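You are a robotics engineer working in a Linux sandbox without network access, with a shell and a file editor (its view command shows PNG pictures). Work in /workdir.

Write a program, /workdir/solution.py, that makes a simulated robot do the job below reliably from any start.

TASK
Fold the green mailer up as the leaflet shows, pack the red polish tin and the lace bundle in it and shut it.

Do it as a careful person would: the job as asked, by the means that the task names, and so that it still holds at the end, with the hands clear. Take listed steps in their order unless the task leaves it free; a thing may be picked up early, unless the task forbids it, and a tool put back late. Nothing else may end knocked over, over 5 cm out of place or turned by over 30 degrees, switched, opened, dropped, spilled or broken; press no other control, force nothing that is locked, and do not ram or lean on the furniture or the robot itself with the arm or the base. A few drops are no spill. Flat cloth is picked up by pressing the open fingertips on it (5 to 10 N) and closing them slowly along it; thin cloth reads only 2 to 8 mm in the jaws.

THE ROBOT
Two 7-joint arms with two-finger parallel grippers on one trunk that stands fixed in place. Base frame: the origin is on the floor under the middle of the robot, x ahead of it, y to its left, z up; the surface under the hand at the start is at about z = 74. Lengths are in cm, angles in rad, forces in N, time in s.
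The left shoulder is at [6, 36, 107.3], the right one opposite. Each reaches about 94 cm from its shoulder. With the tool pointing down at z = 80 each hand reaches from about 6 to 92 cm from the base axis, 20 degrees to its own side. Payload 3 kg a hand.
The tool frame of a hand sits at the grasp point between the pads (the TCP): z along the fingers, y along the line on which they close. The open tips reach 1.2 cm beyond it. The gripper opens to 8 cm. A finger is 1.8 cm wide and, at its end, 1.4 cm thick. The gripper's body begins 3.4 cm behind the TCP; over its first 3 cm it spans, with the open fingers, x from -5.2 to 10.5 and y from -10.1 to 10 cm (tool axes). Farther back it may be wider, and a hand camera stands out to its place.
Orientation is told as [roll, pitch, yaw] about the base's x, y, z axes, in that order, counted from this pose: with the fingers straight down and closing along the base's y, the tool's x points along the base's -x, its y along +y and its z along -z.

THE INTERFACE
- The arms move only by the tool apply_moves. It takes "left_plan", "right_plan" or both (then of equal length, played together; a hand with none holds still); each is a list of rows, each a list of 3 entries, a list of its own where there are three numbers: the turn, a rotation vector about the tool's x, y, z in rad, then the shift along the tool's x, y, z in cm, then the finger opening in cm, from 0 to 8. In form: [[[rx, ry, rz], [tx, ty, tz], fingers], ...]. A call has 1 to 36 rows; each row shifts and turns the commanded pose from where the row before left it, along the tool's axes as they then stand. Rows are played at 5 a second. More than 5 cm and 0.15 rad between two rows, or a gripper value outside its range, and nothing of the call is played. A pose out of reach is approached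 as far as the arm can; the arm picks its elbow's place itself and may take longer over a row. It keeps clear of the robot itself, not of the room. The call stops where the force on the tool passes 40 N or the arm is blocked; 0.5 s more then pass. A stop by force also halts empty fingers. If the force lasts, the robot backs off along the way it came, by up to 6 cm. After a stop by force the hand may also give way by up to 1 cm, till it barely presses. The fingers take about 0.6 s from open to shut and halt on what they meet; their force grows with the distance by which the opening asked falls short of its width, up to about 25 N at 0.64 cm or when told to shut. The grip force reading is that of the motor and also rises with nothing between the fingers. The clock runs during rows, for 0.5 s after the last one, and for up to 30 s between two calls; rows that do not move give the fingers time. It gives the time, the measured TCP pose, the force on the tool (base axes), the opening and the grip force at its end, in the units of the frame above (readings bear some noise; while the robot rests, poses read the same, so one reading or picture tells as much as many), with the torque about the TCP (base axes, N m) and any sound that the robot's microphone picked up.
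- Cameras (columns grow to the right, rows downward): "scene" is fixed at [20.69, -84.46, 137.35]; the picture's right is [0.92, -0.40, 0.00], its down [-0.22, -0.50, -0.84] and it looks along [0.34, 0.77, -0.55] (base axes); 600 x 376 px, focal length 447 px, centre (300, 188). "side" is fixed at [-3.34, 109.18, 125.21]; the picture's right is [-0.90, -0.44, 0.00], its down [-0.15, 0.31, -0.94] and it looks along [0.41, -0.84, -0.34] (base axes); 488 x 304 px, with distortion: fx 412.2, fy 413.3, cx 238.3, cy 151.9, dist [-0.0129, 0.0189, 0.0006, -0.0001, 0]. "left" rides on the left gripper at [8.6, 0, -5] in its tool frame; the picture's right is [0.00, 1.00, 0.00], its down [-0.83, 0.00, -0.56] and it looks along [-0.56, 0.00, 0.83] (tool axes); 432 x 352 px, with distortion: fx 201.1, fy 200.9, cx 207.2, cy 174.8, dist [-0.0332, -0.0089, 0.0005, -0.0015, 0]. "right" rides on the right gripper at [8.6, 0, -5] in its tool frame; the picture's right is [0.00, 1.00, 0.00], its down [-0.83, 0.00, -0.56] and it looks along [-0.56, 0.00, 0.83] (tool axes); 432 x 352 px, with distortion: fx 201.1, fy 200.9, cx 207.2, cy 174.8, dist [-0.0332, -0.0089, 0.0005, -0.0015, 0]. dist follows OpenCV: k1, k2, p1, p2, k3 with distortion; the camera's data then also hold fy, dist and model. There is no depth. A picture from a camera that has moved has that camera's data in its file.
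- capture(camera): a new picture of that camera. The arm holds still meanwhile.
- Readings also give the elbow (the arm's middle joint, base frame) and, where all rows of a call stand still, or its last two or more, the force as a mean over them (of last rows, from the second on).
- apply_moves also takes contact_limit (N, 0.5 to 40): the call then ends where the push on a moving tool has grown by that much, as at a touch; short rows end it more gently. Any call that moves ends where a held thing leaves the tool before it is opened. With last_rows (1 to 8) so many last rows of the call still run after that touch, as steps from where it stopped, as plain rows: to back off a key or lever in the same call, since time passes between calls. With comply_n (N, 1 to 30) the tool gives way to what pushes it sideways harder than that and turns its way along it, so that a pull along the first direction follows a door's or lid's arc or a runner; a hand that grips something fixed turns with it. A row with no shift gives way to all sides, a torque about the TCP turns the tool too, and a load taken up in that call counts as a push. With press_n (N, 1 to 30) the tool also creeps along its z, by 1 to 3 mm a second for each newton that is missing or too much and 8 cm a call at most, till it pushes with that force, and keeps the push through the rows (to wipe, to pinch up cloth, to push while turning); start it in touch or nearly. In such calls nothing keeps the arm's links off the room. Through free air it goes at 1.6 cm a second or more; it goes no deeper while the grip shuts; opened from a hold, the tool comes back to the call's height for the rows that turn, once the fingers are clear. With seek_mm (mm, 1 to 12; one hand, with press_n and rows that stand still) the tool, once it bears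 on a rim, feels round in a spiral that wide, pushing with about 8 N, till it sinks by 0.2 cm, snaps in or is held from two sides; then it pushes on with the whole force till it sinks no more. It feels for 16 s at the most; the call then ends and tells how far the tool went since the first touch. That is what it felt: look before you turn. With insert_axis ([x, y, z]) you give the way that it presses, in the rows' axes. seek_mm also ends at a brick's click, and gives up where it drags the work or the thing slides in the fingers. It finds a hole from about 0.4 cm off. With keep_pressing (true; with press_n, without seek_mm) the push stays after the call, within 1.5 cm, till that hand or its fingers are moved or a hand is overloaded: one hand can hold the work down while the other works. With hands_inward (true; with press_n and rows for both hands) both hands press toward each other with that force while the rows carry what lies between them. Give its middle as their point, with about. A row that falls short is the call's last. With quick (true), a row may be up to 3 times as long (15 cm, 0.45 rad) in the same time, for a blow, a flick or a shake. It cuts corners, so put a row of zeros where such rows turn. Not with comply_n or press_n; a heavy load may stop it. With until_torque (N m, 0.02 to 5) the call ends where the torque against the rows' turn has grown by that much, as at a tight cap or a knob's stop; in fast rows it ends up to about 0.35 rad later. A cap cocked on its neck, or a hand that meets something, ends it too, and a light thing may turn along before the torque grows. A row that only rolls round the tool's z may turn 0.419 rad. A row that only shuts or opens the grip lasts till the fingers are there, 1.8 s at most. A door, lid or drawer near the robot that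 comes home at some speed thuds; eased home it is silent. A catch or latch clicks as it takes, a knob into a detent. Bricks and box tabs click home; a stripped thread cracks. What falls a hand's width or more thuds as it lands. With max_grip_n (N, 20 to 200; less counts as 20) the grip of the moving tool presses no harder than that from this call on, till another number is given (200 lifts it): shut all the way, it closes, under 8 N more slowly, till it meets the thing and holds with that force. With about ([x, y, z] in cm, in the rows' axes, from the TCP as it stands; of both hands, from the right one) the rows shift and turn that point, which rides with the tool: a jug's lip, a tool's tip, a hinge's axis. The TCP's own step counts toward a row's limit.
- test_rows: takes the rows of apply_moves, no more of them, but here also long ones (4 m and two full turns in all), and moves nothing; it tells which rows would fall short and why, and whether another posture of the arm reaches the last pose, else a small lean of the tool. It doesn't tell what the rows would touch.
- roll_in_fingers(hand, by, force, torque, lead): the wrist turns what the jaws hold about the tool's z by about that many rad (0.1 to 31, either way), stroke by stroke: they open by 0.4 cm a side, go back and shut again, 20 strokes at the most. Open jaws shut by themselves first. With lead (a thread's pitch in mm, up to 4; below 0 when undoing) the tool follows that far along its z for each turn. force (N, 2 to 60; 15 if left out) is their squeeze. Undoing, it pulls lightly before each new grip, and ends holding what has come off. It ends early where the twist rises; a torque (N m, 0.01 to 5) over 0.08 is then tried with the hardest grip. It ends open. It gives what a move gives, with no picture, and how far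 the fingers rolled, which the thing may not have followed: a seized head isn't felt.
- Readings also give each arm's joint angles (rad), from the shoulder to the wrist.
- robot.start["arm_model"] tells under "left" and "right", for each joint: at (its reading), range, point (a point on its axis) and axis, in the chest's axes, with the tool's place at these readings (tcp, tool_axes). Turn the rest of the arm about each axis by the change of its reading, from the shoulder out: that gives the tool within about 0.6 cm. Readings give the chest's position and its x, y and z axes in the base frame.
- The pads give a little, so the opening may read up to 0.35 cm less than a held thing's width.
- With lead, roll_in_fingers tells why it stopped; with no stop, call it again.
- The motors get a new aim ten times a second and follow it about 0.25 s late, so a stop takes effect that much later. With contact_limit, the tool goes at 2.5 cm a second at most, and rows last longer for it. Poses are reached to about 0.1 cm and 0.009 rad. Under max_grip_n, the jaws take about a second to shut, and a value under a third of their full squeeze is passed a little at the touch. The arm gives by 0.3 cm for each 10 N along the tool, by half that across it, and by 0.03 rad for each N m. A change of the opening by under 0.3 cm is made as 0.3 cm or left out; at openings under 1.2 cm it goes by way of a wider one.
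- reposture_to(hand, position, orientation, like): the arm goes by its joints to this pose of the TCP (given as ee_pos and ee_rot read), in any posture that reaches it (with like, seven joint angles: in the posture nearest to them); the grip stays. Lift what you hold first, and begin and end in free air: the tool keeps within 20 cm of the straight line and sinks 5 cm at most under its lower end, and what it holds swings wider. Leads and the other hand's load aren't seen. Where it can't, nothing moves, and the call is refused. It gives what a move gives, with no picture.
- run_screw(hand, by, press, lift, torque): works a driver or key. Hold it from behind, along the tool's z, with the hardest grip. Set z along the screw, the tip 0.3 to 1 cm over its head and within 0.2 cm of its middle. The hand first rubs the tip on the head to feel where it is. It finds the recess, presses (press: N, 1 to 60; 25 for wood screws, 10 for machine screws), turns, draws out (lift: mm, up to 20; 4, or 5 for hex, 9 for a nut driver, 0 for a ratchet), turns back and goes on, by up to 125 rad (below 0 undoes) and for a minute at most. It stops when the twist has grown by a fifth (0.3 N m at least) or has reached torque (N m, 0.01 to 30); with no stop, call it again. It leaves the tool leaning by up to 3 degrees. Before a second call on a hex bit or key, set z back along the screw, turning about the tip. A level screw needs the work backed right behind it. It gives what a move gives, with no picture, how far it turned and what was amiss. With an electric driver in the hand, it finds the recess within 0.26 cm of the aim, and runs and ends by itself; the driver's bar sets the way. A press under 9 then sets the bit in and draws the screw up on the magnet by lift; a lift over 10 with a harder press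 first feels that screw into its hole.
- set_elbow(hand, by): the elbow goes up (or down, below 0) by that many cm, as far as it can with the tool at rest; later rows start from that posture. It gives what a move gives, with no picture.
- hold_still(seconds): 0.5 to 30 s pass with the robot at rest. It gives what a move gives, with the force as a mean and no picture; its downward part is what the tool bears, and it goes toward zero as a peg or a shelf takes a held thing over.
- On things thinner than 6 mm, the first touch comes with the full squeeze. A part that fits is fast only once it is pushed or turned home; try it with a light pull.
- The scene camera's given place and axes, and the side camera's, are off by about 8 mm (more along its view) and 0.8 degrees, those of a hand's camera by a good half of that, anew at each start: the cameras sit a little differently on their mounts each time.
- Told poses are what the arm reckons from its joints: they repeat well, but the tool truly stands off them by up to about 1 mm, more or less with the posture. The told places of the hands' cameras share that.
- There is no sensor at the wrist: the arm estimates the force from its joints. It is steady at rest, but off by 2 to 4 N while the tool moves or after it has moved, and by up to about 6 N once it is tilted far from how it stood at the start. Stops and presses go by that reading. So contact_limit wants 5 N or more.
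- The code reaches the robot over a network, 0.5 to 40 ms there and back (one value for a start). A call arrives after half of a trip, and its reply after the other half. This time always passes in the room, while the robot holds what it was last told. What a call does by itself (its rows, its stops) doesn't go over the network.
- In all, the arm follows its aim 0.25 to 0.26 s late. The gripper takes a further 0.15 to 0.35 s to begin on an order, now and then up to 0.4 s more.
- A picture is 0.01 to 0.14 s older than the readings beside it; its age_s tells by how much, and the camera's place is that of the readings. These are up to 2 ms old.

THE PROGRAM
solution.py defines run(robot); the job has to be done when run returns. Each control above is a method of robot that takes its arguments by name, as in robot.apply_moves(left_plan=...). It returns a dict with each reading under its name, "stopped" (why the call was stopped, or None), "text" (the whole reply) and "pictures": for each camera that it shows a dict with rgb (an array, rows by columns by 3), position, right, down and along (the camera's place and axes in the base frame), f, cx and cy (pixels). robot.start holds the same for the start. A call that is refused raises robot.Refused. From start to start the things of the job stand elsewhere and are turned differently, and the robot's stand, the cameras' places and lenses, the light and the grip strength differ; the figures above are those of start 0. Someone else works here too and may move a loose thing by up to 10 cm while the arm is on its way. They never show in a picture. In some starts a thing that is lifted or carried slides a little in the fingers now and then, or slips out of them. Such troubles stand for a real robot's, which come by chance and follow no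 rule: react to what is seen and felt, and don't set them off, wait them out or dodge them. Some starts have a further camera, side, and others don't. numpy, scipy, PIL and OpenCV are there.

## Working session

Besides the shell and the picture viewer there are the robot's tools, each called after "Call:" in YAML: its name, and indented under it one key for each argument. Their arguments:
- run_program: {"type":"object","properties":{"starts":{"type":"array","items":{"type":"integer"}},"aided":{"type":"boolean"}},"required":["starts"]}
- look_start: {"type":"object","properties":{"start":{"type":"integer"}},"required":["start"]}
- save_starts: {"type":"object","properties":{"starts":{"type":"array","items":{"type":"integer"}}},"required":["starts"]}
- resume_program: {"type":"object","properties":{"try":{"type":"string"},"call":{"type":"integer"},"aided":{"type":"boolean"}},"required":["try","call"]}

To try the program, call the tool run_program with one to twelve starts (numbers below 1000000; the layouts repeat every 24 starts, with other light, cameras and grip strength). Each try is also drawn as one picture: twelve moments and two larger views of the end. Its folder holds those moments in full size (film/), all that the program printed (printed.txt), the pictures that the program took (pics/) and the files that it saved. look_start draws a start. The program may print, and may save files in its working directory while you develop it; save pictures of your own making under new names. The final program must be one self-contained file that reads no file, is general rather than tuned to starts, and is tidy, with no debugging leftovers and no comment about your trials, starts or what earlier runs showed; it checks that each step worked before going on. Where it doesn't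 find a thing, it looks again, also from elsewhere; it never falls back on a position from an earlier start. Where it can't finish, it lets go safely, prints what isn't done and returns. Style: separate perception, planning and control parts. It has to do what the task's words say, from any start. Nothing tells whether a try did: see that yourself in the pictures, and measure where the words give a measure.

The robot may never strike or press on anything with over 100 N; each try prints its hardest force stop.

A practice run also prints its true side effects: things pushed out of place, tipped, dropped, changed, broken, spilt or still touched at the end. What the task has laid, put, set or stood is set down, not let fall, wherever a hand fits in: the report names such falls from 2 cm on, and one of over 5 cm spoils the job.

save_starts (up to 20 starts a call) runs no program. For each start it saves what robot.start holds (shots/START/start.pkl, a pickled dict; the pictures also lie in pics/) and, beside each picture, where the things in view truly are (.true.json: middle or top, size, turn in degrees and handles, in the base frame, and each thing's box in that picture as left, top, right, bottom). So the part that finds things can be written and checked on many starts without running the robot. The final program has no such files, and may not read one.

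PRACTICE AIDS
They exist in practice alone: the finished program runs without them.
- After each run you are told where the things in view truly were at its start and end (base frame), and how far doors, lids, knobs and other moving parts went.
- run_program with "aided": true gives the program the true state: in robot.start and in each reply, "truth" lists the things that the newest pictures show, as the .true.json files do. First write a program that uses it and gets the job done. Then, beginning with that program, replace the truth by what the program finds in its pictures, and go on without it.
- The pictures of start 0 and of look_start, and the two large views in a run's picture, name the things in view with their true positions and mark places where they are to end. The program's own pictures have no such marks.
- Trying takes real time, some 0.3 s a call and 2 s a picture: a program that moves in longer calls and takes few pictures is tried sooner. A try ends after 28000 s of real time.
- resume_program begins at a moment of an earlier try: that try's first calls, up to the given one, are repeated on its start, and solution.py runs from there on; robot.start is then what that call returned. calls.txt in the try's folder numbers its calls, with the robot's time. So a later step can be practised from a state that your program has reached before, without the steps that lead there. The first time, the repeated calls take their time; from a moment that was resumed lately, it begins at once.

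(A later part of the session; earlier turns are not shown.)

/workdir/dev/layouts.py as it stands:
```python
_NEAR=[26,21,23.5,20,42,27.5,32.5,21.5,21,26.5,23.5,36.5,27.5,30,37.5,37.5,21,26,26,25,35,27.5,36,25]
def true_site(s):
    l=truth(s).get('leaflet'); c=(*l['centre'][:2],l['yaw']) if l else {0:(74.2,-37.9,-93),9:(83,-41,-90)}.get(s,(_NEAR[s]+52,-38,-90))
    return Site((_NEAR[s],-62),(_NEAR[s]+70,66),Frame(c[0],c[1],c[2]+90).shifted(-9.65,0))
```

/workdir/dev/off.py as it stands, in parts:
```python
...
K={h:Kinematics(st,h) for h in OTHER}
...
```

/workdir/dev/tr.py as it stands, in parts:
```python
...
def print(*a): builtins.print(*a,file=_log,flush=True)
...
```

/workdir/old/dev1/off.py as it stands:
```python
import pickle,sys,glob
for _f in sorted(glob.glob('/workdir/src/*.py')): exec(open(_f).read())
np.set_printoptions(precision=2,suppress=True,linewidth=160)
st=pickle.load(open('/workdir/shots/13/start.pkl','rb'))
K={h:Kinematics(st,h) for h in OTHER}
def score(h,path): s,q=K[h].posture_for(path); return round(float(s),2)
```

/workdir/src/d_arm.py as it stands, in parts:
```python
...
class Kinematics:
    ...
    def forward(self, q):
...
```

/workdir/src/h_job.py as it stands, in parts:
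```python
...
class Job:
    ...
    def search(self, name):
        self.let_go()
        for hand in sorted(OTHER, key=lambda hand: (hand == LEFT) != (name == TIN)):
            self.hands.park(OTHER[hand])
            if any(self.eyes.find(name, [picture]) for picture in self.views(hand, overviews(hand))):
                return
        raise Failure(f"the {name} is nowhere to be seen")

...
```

```bash
cd /workdir && for r in 085_start9 084_start13 084_start9 083_start0 085_start16; do echo == $r; grep -E "raise_side|fold_side:" runs/$r/detail.txt | grep -vE "fly" | cut -c1-190 | sed -E 's/ [LR]\(-[0-9.,-]*\)F/ hF/; s/\/(fold_side|<module>)//; s/box.*//' | awk '{c++} c%12>=5 || c%12==0' | head -16; done
```

```text
== 085_start9
315 raise_side:1683 L*(-1.1,19.2,5.2)F[ 1 -1 -1]/1.51 hF[ 1 -1  1]/0.29 liw=5 lwt=6 low=21 
316 pinch:1248/raise_side L*(-1.1,19.5,4.9)F[-1 -5  0]/0.29 hF[2 4 2]/0.29 liw=29 lwt=16 low=8 
317 raise_side:1685 L*(-1.0,15.7,4.3)F[-1  3  0]/0.29 hF[ 2 -3  1]/0.29 liw=91 low=1 
318 raise_side:1686 L*(-1.1,8.4,11.6)F[-2  3 -5]/0.29 hF[ 4 -2  2]/0.29 liw=21 lwt=2 low=88 lfe=89 lbe=89 bw=82 
319 raise_side:1688 L*(-1.1,7.9,9.3)F[ 1 -1  1]/0.00 hF[ 1 -1 -1]/0.29 liw=85 lwt=12 low=75 lbe=86 
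320 fold_side:1666 L*(-1.0,8.0,9.0)F[ 2  1 -1]/0.00 hF[ 0 -1 -1]/0.29 liw=91 lfe=88 low=67 lbe=85 
321 fold_side:1667 L*(-1.1,10.0,7.4)F[2 3 0]/3.82 hF[ 0 -2 -2]/0.29 lwt=8 liw=77 low=83 lfe=89 lbe=88 
322 fold_side:1668 L*(-1.1,9.2,4.0)F[ 0 -1  0]/1.87 hF[ 1  0 -2]/0.29 liw=127 low=90 lfe=91 lwt=36 lbe=90 rbe=-30 
414 raise_side:1683 hF[1 2 2]/0.29 R*(-0.8,-19.3,5.2)F[ 2 -1 -1]/1.48 riw=23 rwt=11 row=12 
415 pinch:1248/raise_side hF[ 0 -3 -1]/0.29 R*(-0.9,-19.6,4.8)F[ 1  4 -1]/0.29 riw=34 rwt=13 row=6 
416 raise_side:1685 hF[ 1 -4 -1]/0.29 R*(-0.8,-15.5,4.7)F[-1  4 10]/0.29 riw=101 rwt=4 row=0 
417 raise_side:1686 hF[ 0  3 -1]/0.29 R*(-0.8,-8.4,11.6)F[ 2 -1  0]/0.29 riw=24 row=85 rfe=89 rbe=89 
418 raise_side:1688 hF[0 2 0]/0.29 R*(-0.8,-8.0,9.2)F[ 2 -2  0]/0.00 riw=91 rwt=14 rfe=88 row=66 rbe=88 
419 fold_side:1666 hF[ 0  2 -1]/0.29 R*(-0.8,-7.9,9.0)F[ 2 -2  0]/0.00 riw=94 row=60 
420 fold_side:1667 hF[ 0  3 -2]/0.29 R*(-0.8,-10.0,7.4)F[ 2 -3  2]/3.82 rwt=11 riw=78 row=81 rfe=89 rbe=89 
421 fold_side:1668 hF[ 1 -5 -1]/0.29 R*(-0.9,-9.1,4.0)F[0 6 1]/1.98 riw=134 row=90 rfe=90 rwt=28 rbe=90 
== 084_start13
264 raise_side:1677 L*(-1.1,19.1,5.2)F[ 0 -2 -2]/1.51 hF[0 0 2]/0.29 liw=6 lwt=6 low=21 
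265 pinch:1243/raise_side L*(-1.2,19.4,4.9)F[-2 -5 -2]/0.29 hF[0 4 1]/0.29 liw=28 lwt=16 low=9 
266 raise_side:1679 L*(-1.1,15.6,4.3)F[0 3 0]/0.29 hF[1 1 0]/0.29 liw=95 lwt=11 low=-0 
267 raise_side:1680 L*(-1.2,8.3,11.6)F[-2  3 -3]/0.29 hF[2 1 2]/0.29 liw=22 lwt=1 low=88 lfe=89 lbe=89 
268 raise_side:1682 L*(-1.2,7.8,9.3)F[-2  0  1]/0.00 hF[-1  1 -1]/0.29 liw=88 lwt=11 lfe=88 low=72 lbe=84 bw=75 
269 fold_side:1660 L*(-1.1,7.8,9.0)F[-2 -1 -2]/0.00 hF[ 0  1 -1]/0.29 liw=92 low=66 lbe=81 
270 fold_side:1661 L*(-1.1,9.9,7.5)F[-2  1  1]/3.85 hF[-2 -1 -1]/0.29 lwt=8 liw=76 low=84 lbe=87 
271 fold_side:1662 L*(-1.1,8.8,4.5)F[ 0 -8  9]/2.70 hF[ 1  5 -2]/0.29 liw=117 low=90 lfe=90 lwt=33 lbe=89 
364 raise_side:1677 hF[-1  1  0]/0.29 R*(-0.9,-19.1,5.3)F[-1  0  0]/1.48 riw=22 rwt=16 row=11 
365 pinch:1243/raise_side hF[-1 -3  0]/0.29 R*(-1.0,-19.6,5.0)F[-1  4  1]/0.29 riw=29 rwt=18 row=6 
366 raise_side:1679 hF[-1  0 -1]/0.29 R*(-0.9,-15.5,4.7)F[-2  0  8]/0.29 riw=95 rwt=12 row=0 
367 raise_side:1680 hF[-1  0  2]/0.29 R*(-1.0,-8.3,11.6)F[-1  0 -1]/0.29 riw=19 rwt=5 row=88 rfe=89 rbe=89 
368 raise_side:1682 hF[ 0 -1  2]/0.29 R*(-1.0,-7.8,9.4)F[0 1 2]/0.00 riw=81 rwt=20 rfe=88 row=69 rbe=87 
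369 fold_side:1660 hF[ 0 -1  2]/0.29 R*(-1.1,-7.8,9.1)F[1 1 0]/0.00 riw=85 row=61 
370 fold_side:1661 hF[-1  1  2]/0.29 R*(-1.0,-9.9,7.5)F[0 0 1]/3.78 rwt=16 riw=67 row=84 rbe=89 
371 fold_side:1662 hF[-1 -2  2]/0.29 R*(-1.1,-9.1,4.1)F[-1  3  2]/1.91 riw=133 row=90 rfe=90 rwt=29 
== 084_start9
361 raise_side:1677 L*(-0.9,19.0,5.2)F[ 1 -3  0]/1.51 hF[-1 -1 -1]/0.29 liw=5 lwt=6 low=22 
362 pinch:1243/raise_side L*(-0.9,19.3,5.0)F[ 0 -6  0]/0.29 hF[-1  3 -1]/0.29 liw=28 lwt=15 low=10 
363 raise_side:1679 L*(-0.8,15.7,4.4)F[-1  6  2]/0.29 hF[-1 -3 -1]/0.29 liw=88 low=3 
364 raise_side:1680 L*(-0.9,8.3,11.7)F[-1  2 -4]/0.29 hF[0 0 4]/0.29 liw=17 lwt=2 low=90 lfe=90 lbe=90 bw=77 
365 raise_side:1682 L*(-0.9,7.7,9.4)F[ 1 -1  3]/0.00 hF[-1  0 -2]/0.29 liw=82 lwt=12 low=77 lfe=88 lbe=86 
366 fold_side:1660 L*(-0.9,7.7,9.2)F[ 0 -2  1]/0.00 hF[-1 -1 -2]/0.29 liw=87 low=70 lbe=84 
367 fold_side:1661 L*(-0.8,9.9,7.5)F[ 0 -1  2]/3.85 hF[ 0 -1 -2]/0.29 lwt=8 liw=71 low=87 lbe=88 
368 fold_side:1662 L*(-0.8,8.9,4.6)F[ 1 -3 11]/2.20 hF[ 0 -2 -3]/0.29 liw=123 low=90 lwt=33 lfe=90 
449 fold_side:1662 L*(-0.8,8.7,7.9)F[-1  0 -1]/3.53 hF[-1  0 -2]/0.29 lwt=45 liw=69 low=90 lbe=91 
478 fold_side:1658 L*(-1.1,10.7,10.2)F[-1 -1  1]/0.00 hF[-2  0 -1]/0.29 low=47 lbe=79 
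479 fold_side:1659 L*(-1.1,7.7,9.3)F[-1 -1  2]/0.00 hF[-2  1 -1]/0.29 low=49 bw=81 
480 fold_side:1660 L*(-1.1,7.7,9.2)F[ 1 -2  2]/0.00 hF[-1  0 -1]/0.29  
481 fold_side:1661 L*(-1.1,9.9,8.5)F[-4  3 29]/3.53 hF[-2 -5 -2]/0.29 low=87 lfe=89 lbe=89 bw=79 
482 fold_side:1662 L*(-1.1,9.2,4.4)F[-1  4  6]/1.87 hF[-1 -5 -1]/0.29 liw=110 low=90 lwt=54 lbe=91 
583 raise_side:1672 hF[ 0 -1  1]/0.29 R*(-0.7,-22.2,5.0)F[ 0 -1 -1]/7.99  
584 raise_side:1674 L*(-5.5,8.1,5.0)F[ 2 -2 -1]/0.29 hF[-1 -1 -2]/7.99  
== 083_start0
== 085_start16
341 raise_side:1683 L*(-1.0,19.1,5.1)F[0 0 0]/1.48 hF[-1 -1  0]/0.27 liw=24 lwt=12 low=11 
342 pinch:1248/raise_side L*(-1.0,19.4,4.8)F[-1 -3  0]/0.27 hF[ 0  3 -2]/0.27 liw=33 lwt=15 low=6 
343 raise_side:1685 L*(-1.0,15.4,4.7)F[-6 -2 11]/0.27 hF[ 1  2 -2]/0.27 liw=102 lwt=4 low=0 
344 raise_side:1686 L*(-1.0,8.2,11.5)F[-1  1 -1]/0.27 hF[0 0 0]/0.27 liw=21 low=87 lfe=89 lbe=89 bw=81 
345 raise_side:1688 L*(-1.0,7.7,9.3)F[0 0 1]/0.00 hF[-2  1 -2]/0.27 liw=92 lwt=14 lfe=87 low=62 lbe=82 
346 fold_side:1666 L*(-1.0,7.8,8.9)F[-2 -1  1]/0.00 hF[-1  2 -1]/0.27 liw=96 low=55 lbe=80 
347 fold_side:1667 L*(-1.0,9.9,7.4)F[0 2 1]/3.74 hF[-1 -2 -3]/0.27 liw=130 lfe=102 low=32 lbe=99 lwt=16 row=1 rbe=-29 
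348 fold_side:1668 L*(-1.0,9.1,4.0)F[0 1 0]/1.68 hF[-1  0 -2]/0.27 lfe=86 liw=146 lbe=83 low=15 lwt=14 
457 fold_side:1668 L*(-1.0,9.3,4.0)F[-1 -1  0]/1.76 hF[-1  1 -2]/0.27 low=8 liw=94 lwt=9 grep: runs/083_start0/detail.txt: No such file or directory
```

```bash
cd /workdir && export OMP_NUM_THREADS=1 && cat dev/off.py | head -30; cat tmp/plan.py; cat > tmp/reach.py <<'E'
exec(open('/workdir/dev/off.py').read())
import re
seen=set()
for d in sorted(glob.glob('/workdir/runs/08[45]_*')):
    L=open(d+'/log.txt').read().split('\n')
    for i,l in enumerate(L):
        if l.startswith('     at '):
            hand='left' if 'left hand' in L[i-1] else 'right'
            q=np.array([float(v) for v in re.search(r'q \[([^\]]*)\]',l).group(1).split()])
            key=tuple((q*4).round())
            if key in seen: continue
            seen.add(key)
            p,rot,pts,ax=K[hand].forward(q)
            print(d[-11:],hand[0],q,'el',pts[3].round(),'wr',pts[5].round(),'tcp',p.round(),re.search(r'\(row \d+: ([^;]*)',l).group(1)[:40] if '(row' in l else l[-80:])
print(K['left'].limits.T, K['right'].limits.T); print(K['left'].points, K['left'].zero, K['left'].tcp)
E
python3 tmp/reach.py
```

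```text
import pickle,sys,glob,time,json
for _f in sorted(glob.glob('/workdir/src/*.py')): exec(open(_f).read())
np.set_printoptions(precision=2,suppress=True,linewidth=160)
st=pickle.load(open('/workdir/shots/13/start.pkl','rb'))
K={h:Kinematics(st,h) for h in OTHER}
def score(h,path): s,q=K[h].posture_for(path); return round(float(s),2)
def truth(s):
    T={}
    for f in glob.glob(f'/workdir/shots/{s}/pics/*.true.json'):
        for t in json.load(open(f))['things']: T[t['name']]=t
    return T
def loadpic(path,cam,opening=8.0):
    d=json.load(open(path.replace('.png','.json'))); d['rgb']=cv2.imread(path)[...,::-1].copy()
    for k in ('position','right','down','along'): d[k]=np.array(d[k])
    p=Picture(d,cam,opening); p.bgr=cv2.undistort(cv2.imread(path),p.lens,np.array(d.get('dist',np.zeros(5)))); p.name=path.split('/')[-1][:-4]; return p
def draw(p,plates=None,sight=None,k=2,tint=True):
    im=(255*(p.bgr/255.)**.7).astype(np.uint8)
    if tint: im[~p.free]=im[~p.free]//2+(60,0,0)
    im=cv2.resize(im,None,fx=k,fy=k,interpolation=cv2.INTER_CUBIC)
    if plates is not None:
        ax,pos=p.place()
        for pl in plates:
            f=pl[0] if (pl[0,0]-pl[1,0])@(pl[0,0]-pos)<0 else pl[1]
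            if ((f-pos)@ax)[:,2].min()>.5: cv2.polylines(im,[np.round(((p.pixels(f)+.5)*k-.5)*8).astype(np.int32)],True,(0,255,255),1,cv2.LINE_AA,3)
    if sight is not None:
        px=sight.rays@p.lens.T; px=px[:,:2]/px[:,2:]; m=sight.misfit(plates)
        for i,(q,e) in enumerate(zip(px,m)):
            if abs(e)>.3 or i<sight.counts[0]: cv2.circle(im,tuple(np.round((q+.5)*k-.5).astype(int).tolist()),1,(0,0,255) if abs(e)>.3 else (255,255,255),-1)
    cv2.putText(im,p.name,(3,14),0,.5,(0,255,255)); return im
def sheet(ims,n=3,out='/workdir/tmp/a.png'):
exec(open('/workdir/dev/off.py').read()); exec(open('/workdir/dev/layouts.py').read())
from multiprocessing import Pool
fs=lambda f:'(%.0f,%.0f,%.0f)'%(*f.origin[:2],f.heading)
def f(s):
    t=time.time(); T=truth(s); m=T['green mailer']; box=Frame(*m['centre'][:2],wrap(m['yaw']+90)); P=Planner(K,true_site(s)); out='%d %s'%(s,fs(box)); places={}; p=box
    try:
        for stg in STAGES:
            q=p; p=places[stg]=P.place(stg,p); out+=(' %s:%s'%(str(stg)[:2],fs(p)) if p is not q else '')+('[%.2f]'%e if (e:=P.ease(STAGES[stg][0](p)))<.25 else '')
        b=box
        for k in range(7):
            r=P.route(b,places['stroke'],{}); way,n=P.handle(b,r,[]); out+=' %s%d:%d/%d'%(way[0],way[1],n,len(r)); b=r[n-1]
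            if n==len(r) and way[:3]==(RIGHT,-1,180): break
        del places['closing']; busy=P.busy_points(box,places,{BACK:0})
        for n in ('red polish tin','lace bundle'):
            c=np.array(T[n]['centre']); nm=TIN if 'tin' in n else LACE; pl=Frame(*c[:2],180 if nm==TIN else 180+wrap(2*(T[n]['yaw']-180))/2)
            if np.linalg.norm(busy-c[:2],axis=1).min()<RADIUS[nm]+2.5: spot=P.parking(nm,pl,busy,places['packing']); out+=' (%.0f,%.0f)->(%.0f,%.0f)%.2f%s%s'%(*c[:2],*spot[:2],*P.transfer(nm,pl,lambda h,g:parking_way(spot,g),False)); pl=Frame(*spot[:2],pl.heading)
            o=OFFSET[nm]; out+=' %.2f%s'%P.transfer(nm,pl,lambda h,g:packing_way(places['packing'],nm,SIDE_OF[h],g,o),True)[:2]
    except Failure as e: out+=' FAIL '+str(e)
    return out+' %.0fs'%(time.time()-t)
with Pool() as P:
    for r in P.imap(f,[int(a) for a in sys.argv[1:]] or range(24)): print(r.replace("'",'').replace('right','R').replace('left','L').replace(', ',','))
085_start16 l [-2.    1.06  0.99  2.96 -2.37  0.39  2.04] el [ -0.  66. 119.] wr [23. 46. 94.] tcp [34. 31. 81.] the arm would meet the robot's body
085_start16 l [-2.06  1.01  1.12  3.   -2.19  0.37  1.96] el [ -1.  65. 121.] wr [23. 46. 96.] tcp [34. 31. 84.] the arm would meet the robot's body
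085_start21 l [-1.75  0.55  2.12  3.03 -0.99  0.57 -0.69] el [ 11.  50. 136.] wr [ 26.  27. 108.] tcp [29. 18. 88.] the arm would meet the robot's body
/085_start7 l [-2.21  0.66  2.07  3.02 -0.95  0.73  0.77] el [  2.  53. 135.] wr [ 28.  38. 109.] tcp [34. 32. 88.] the arm would meet the robot's body
/085_start9 r [-1.9   0.3   2.28  2.3  -2.86 -0.57  0.67] el [ 11. -42. 139.] wr [ 44. -25. 127.] tcp [ 42. -15. 107.] joint 5, 6 at its end (1 is at the shoul
[[-2.86 -1.73 -2.86  0.1  -2.86 -0.58 -3.65]
 [ 2.86  1.73  2.86  3.04  2.86  3.12  2.08]] [[-2.86 -1.73 -2.86  0.1  -2.86 -0.58 -3.65]
 [ 2.86  1.73  2.86  3.04  2.86  3.12  2.08]]
[[  6.01  36.01 107.31]
 [  6.01  36.01 107.31]
 [  2.98  35.84 138.76]
 [ 11.17  36.44 139.56]
 [ 47.03  39.01 123.75]
 [ 47.03  39.01 123.75]
 [ 55.8   39.64 113.04]] [-0.06 -0.1  -0.02  2.29 -0.    0.95 -0.07] [ 55.8   39.64 103.04]
```

```bash
cd /workdir && sed -n 95,317p src/c_zeyes.py
```

```text
        outline = np.vstack(outline)
        parts = [outline[::len(outline) // 500 + 1]] + [
            spacing * np.argwhere(grown(mask, -1)[::spacing, ::spacing])[:, ::-1] for mask in (on, beside)]
        self.rays, self.counts = picture.rays(np.vstack(parts)), [len(part) for part in parts]
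        self.least = np.repeat([-np.inf, 0.0, -np.inf], self.counts)
        self.most = np.repeat([np.inf, np.inf, 0.0], self.counts)

    def misfit(self, plates):
        """By how many cm each ray misses what it should meet.

        A plate is a pair of convex faces, of which the one toward the camera is seen.
        """
        axes, position = self.picture.place()
        plates = (plates - position) @ axes
        upper = np.sum((plates[:, 0, 0] - plates[:, 1, 0]) * plates[:, 0, 0], axis=1) < 0.0
        corners = np.where(upper[:, None, None], plates[:, 0], plates[:, 1])
        ahead = np.roll(corners, 1, axis=1)
        planes = np.cross(corners, ahead)
        planes *= (np.linalg.norm(corners + ahead, axis=2) / 2.0 / np.linalg.norm(planes, axis=2))[..., None]
        planes *= -np.sign(np.einsum("pci,pi->p", planes, corners.mean(axis=1)))[:, None, None]
        outside = (planes @ self.rays.T).max(axis=1).min(axis=0)
        return np.clip(outside, self.least, self.most)


def with_corners(polygon, count=8):
    """The same polygon with so many corners, the added ones along its first edge."""
    polygon = np.asarray(polygon, float)
    return np.vstack([np.linspace(polygon[0], polygon[1], count - len(polygon) + 2), polygon[2:]])


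def mailer_plates(box, angles):
    return box.world([[with_corners(face) for face in faces] for faces in panel_faces(angles).values()])


def stacked(outline, layers):
    """Plates for a thing that is made of level layers (height, scale in x, scale in y) of one outline."""
    return np.array([[[(x * long, y * wide, z) for x, y in outline]] * 2 for z, long, wide in layers])


SHAPES = {
    TIN: stacked([polar((0, 0), 2.72, deg) for deg in range(0, 360, 20)], [(z, 1, 1) for z in (0.9, 1.4, 1.95)]),
    LACE: stacked([(5.1, 0.75), (3.0, 1.2), (-3.0, 1.2), (-5.1, 0.75), (-5.1, -0.75), (-3.0, -1.2), (3.0, -1.2),
                   (5.1, -0.75)], [(0.2, 0.96, 0.8), (0.6, 1, 1), (1.1, 1, 1), (1.6, 0.9, 0.75)])}


def cost(misfit, scale):
    return float(np.mean(np.log1p((misfit / scale) ** 2)))


def settle(misfit, prior, spread, scales, start=None):
    """The values near a prior that make a misfit small. Rays that miss by more than a scale count less and less."""
    values, spread = np.array(prior if start is None else start, float), np.array(spread, float)
    for scale in scales:
        now = misfit(values)
        slopes = np.array([misfit(values + 0.01 * step) - now for step in np.diag(spread)]) / 0.01
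        weighted = slopes / (8.0 * (scale ** 2 + now ** 2))     # neighbouring rays err alike
        values -= spread * np.linalg.solve(weighted @ slopes.T + np.eye(len(values)),
                                           weighted @ now + (values - prior) / spread)
    return values


class Eyes:
    """Keeps track of the table, the mailer with all its angles and the loose things, by the hands' cameras."""

    COARSE, FINE = (2.0, 2.0, 1.0, 1.0, 0.5), (0.4, 0.3, 0.2, 0.15, 0.1, 0.1, 0.08)

    def __init__(self, robot):
        self.robot, self.cameras = robot, {hand: Camera() for hand in OTHER}
        self.site, self.box, self.things = None, None, {}
        self.angles, self.moved = {name: 0.0 for name in PANELS if name != "base"}, set()

    def shoot(self, hand, opening):
        return Picture(self.robot.capture(camera=hand)["pictures"][hand], self.cameras[hand], opening)

    # ------------------------------------------------------------------------------------- the site

    def find_site(self, pictures):
        """The table ends where, seen from above, the wood gives out."""
        xs, ys = np.arange(0.0, 130.0, 0.5), np.arange(-90.0, 90.0, 0.5)
        grid = np.stack(np.broadcast_arrays(xs[:, None], ys, TABLE), axis=-1)
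        top = np.any([picture.from_above(picture.wood | picture.green, grid) for picture in pictures], axis=0)

        def ends(along, share):
            run = along[blobs(share[None] > 0.35, 1)[0][0]]
            return run[0], run[-1]

        require(top.mean() > 0.1, "the table is not in sight")
        near, far = ends(xs, top[:, abs(ys - 15.0) < 25.0].mean(axis=1))
        right, left = ends(ys, top[abs(xs - near - 15.0) < 12.0].mean(axis=0))
        self.site = Site((near, right), (far, left), self.find_leaflet(pictures))

    def find_leaflet(self, pictures):
        """Its face is the largest bright patch that stands on the wood."""
        sights, centres = [], []
        for picture in pictures:
            bright = (picture.light > 0.25) & (picture.yellowness < -0.17) & picture.free
            face = grown(grown(bright, 3), -3)
            for blob in blobs(face, 2500)[:1]:
                near = grown(blob, 40)
                sights.append(Sight(picture, -0.15 - picture.yellowness, blob & bright, picture.wood & near, 7))
                centres.append(picture.on_table(blob, 8.0))
        require(sights, "the leaflet is not in sight")
        x, y, _ = np.median(np.vstack(centres), axis=0)
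        face = np.array([[Site.leaflet_corners(Frame(0, 0, 0))[:4] - (0, 0, TABLE)] * 2])
        starts = itertools.product(x + np.arange(-16, 9, 4), y + np.arange(-16, 17, 4), range(-30, 31, 10))
        return self.best_place(lambda place: place.world(face), sights, starts)[1]

    def best_place(self, plates, sights, starts):
        """The misfit and the place of a rigid shape that suit some sights best."""
        def misfit(values):
            shape = plates(Frame(*values))
            return np.concatenate([sight.misfit(shape) for sight in sights])

        starts = sorted(starts, key=lambda values: cost(misfit(values), 2.0))[:8]
        fits = [settle(misfit, values, (8, 8, 30), self.COARSE + self.FINE[:3]) for values in starts]
        best = min(fits, key=lambda values: cost(misfit(values), 0.3))
        return misfit(best), Frame(*best[:2], wrap(best[2]))

    # ----------------------------------------------------------------------------------- the mailer

    def off_leaflet(self, picture):
        return ~grown(picture.covered(Site.leaflet_corners(self.site.leaflet)), 3)

    def mailer_sight(self, picture):
        return Sight(picture, -0.26 - picture.redness, picture.green & self.off_leaflet(picture), picture.wood, 9)

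    def find_mailer(self, pictures):
        sights = [self.mailer_sight(picture) for picture in pictures]
        green = np.vstack([picture.on_table(picture.green & self.off_leaflet(picture), 2.0) for picture in pictures])
        require(len(green) > 500, "the mailer is not in sight")
        shape = mailer_plates(Frame(0, 0, 0), self.angles) - (0, 0, TABLE)
        middle, centre = np.median(green, axis=0), shape.mean(axis=(0, 1, 2))
        starts = [(*(middle + (x, y, 0) - yaw(heading) @ centre)[:2], heading)
                  for x in (-6, -2, 2, 6) for y in (-6, -2, 2, 6) for heading in range(-180, 180, 15)]
        self.box = self.best_place(lambda place: place.world(shape), sights, starts)[1]

    def calibrate(self, pictures):
        """Learns how the cameras sit from views of the flat blank. Tells whether they all agree."""
        sights, cameras = [self.mailer_sight(picture) for picture in pictures], list(self.cameras.values())

        def misfits(values):
            self.box, cameras[0].mount, cameras[1].mount = Frame(*values[:3]), values[3:9], values[9:]
            plates = mailer_plates(self.box, self.angles)
            return [sight.misfit(plates) for sight in sights]

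        prior = np.r_[self.box.origin[:2], self.box.heading, np.zeros(12)]
        spread = np.r_[3.0, 3.0, 5.0, np.tile([0.01, 0.01, 0.01, 0.5, 0.5, 0.8], 2)]
        values = settle(lambda values: np.concatenate(misfits(values)), prior, spread, self.COARSE[2:] + self.FINE)
        return all(np.mean(abs(misfit) > 0.4) < 0.1 for misfit in misfits(values))

    def expect(self, angles):
        """Notes what some creases have been folded to."""
        self.angles.update(angles)
        self.moved.update(angles)

    def track(self, pictures, doubtful=()):
        """Measures the mailer's place and angles. Doubtful creases may stand at any angle."""
        sights, names = [self.mailer_sight(picture) for picture in pictures], list(self.angles)

        def misfit(values):
            plates = mailer_plates(Frame(*values[:3]), dict(zip(names, values[3:])))
            return np.concatenate([sight.misfit(plates) for sight in sights])

        def fitted():
            prior = np.array([*self.box.origin[:2], self.box.heading, *self.angles.values()])
            spread = np.array([3.0, 3.0, 8.0] + [6.0 if name in {*self.moved, *doubtful} else 1.5 for name in names])
            values = settle(misfit, prior, spread, self.COARSE[1:] + self.FINE[:2])
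            for index in 2 * [3 + names.index(name) for name in doubtful]:
                trials = [np.r_[values[:index], deg, values[index + 1:]] for deg in range(-30, 131, 8)]
                best = min(trials, key=lambda trial: cost(misfit(trial), 0.3))
                if cost(misfit(best), 0.3) < cost(misfit(values), 0.3) - 0.01:
                    prior[index] = best[index]
                    values = settle(misfit, prior, spread, self.FINE[:3], best)
            values = settle(misfit, prior, spread, self.FINE, values)
            return np.sum(abs(misfit(values)) > 0.5) / (1 + sum(sum(s.counts[:2]) for s in sights)), values

        wrong, values = fitted()
        if wrong > 0.12:
            self.find_mailer(pictures)
            wrong, values = min((wrong, values), fitted(), key=lambda fit: fit[0])
        self.box, self.angles, self.moved = Frame(*values[:3]), dict(zip(names, values[3:])), set()
        self.wrong = wrong
        require(wrong < 0.3, "the mailer does not look as it should")

    # ----------------------------------------------------------------------------- the loose things

    def find(self, name, pictures, floor=0.0, remember=True):
        """Where a loose thing lies, if some picture shows it; floor is the height of its underside."""
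        fits = [fit for picture in pictures for fit in self.candidates(name, picture, floor)]
        overlap, place = max(fits, key=lambda fit: fit[0], default=(0.0, None))
        if overlap < 0.6:
            return None
        heading = self.things[name].heading if name in self.things else 180.0
        place = Frame(*place.origin[:2], heading + (name == LACE) * wrap(2.0 * (place.heading - heading)) / 2.0)
        if remember:
            self.things[name] = place
        return place

    def contents(self, picture):
        """From a picture into the open box: how many things' worth of its floor is covered, and on which side."""
        floor, rim = (picture.covered(self.box.world([(x, y, z) for x in (-5.0, 5.0) for y in (-8.4, 8.4)]))
                      for z in (1.5, RIM))
        covered = grown(grown(floor & rim & picture.free & ~picture.green, -1), 1)
        self.area = area = 10.0 * 16.8 * covered.sum() / floor.sum()
        count = int(area > 10.0) + int(area > 32.0)
        return count, int(np.sign(self.box.local(picture.on_table(covered, 1.5))[:, 1].mean())) if count else 0

    def candidates(self, name, picture, floor):
        """Patches that are bluer than wood and have the thing's colours: how well it covers them, and where."""
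        level = np.minimum(np.maximum(picture.redness, 0.0) - picture.yellowness - 0.12, picture.redness + 0.36)
        patches, shape = (level > 0) & picture.free & self.off_leaflet(picture), SHAPES[name] + (0.0, 0.0, floor)
        for blob in blobs(grown(grown(grown(patches, 1), -2), 1), 60):
            points, red = picture.on_table(blob, floor + 1.2), np.mean(picture.redness[blob] > 0.15) > 0.18
            banded = np.ptp(np.percentile(picture.light[blob], (12, 88))) > 0.5 and picture.redness[blob].mean() > -0.14
            if len(points) > 30 and 2.5 < np.ptp(points, axis=0).max() < 16.0 and (name == TIN or banded and not red):
                middle, size = points.mean(axis=0), int(np.sqrt(blob.sum()))
                heading = bearing(np.linalg.svd(points - middle, full_matrices=False)[2][0])
                sight = Sight(picture, level, blob, (picture.wood | picture.green) & grown(blob, size), size // 12 + 1)
                place = self.best_place(lambda place: place.world(shape), [sight], [(*middle[:2], heading)])[1]
                model = picture.covered(place.world(shape.reshape(-1, 3)))
                bare_tin = name == TIN and not red      # its underside is known by the shape alone
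                if self.site.inset(place.origin) > 0.0:
                    yield (model & blob).sum() / (model | blob).sum() - 0.25 * bare_tin, place
```

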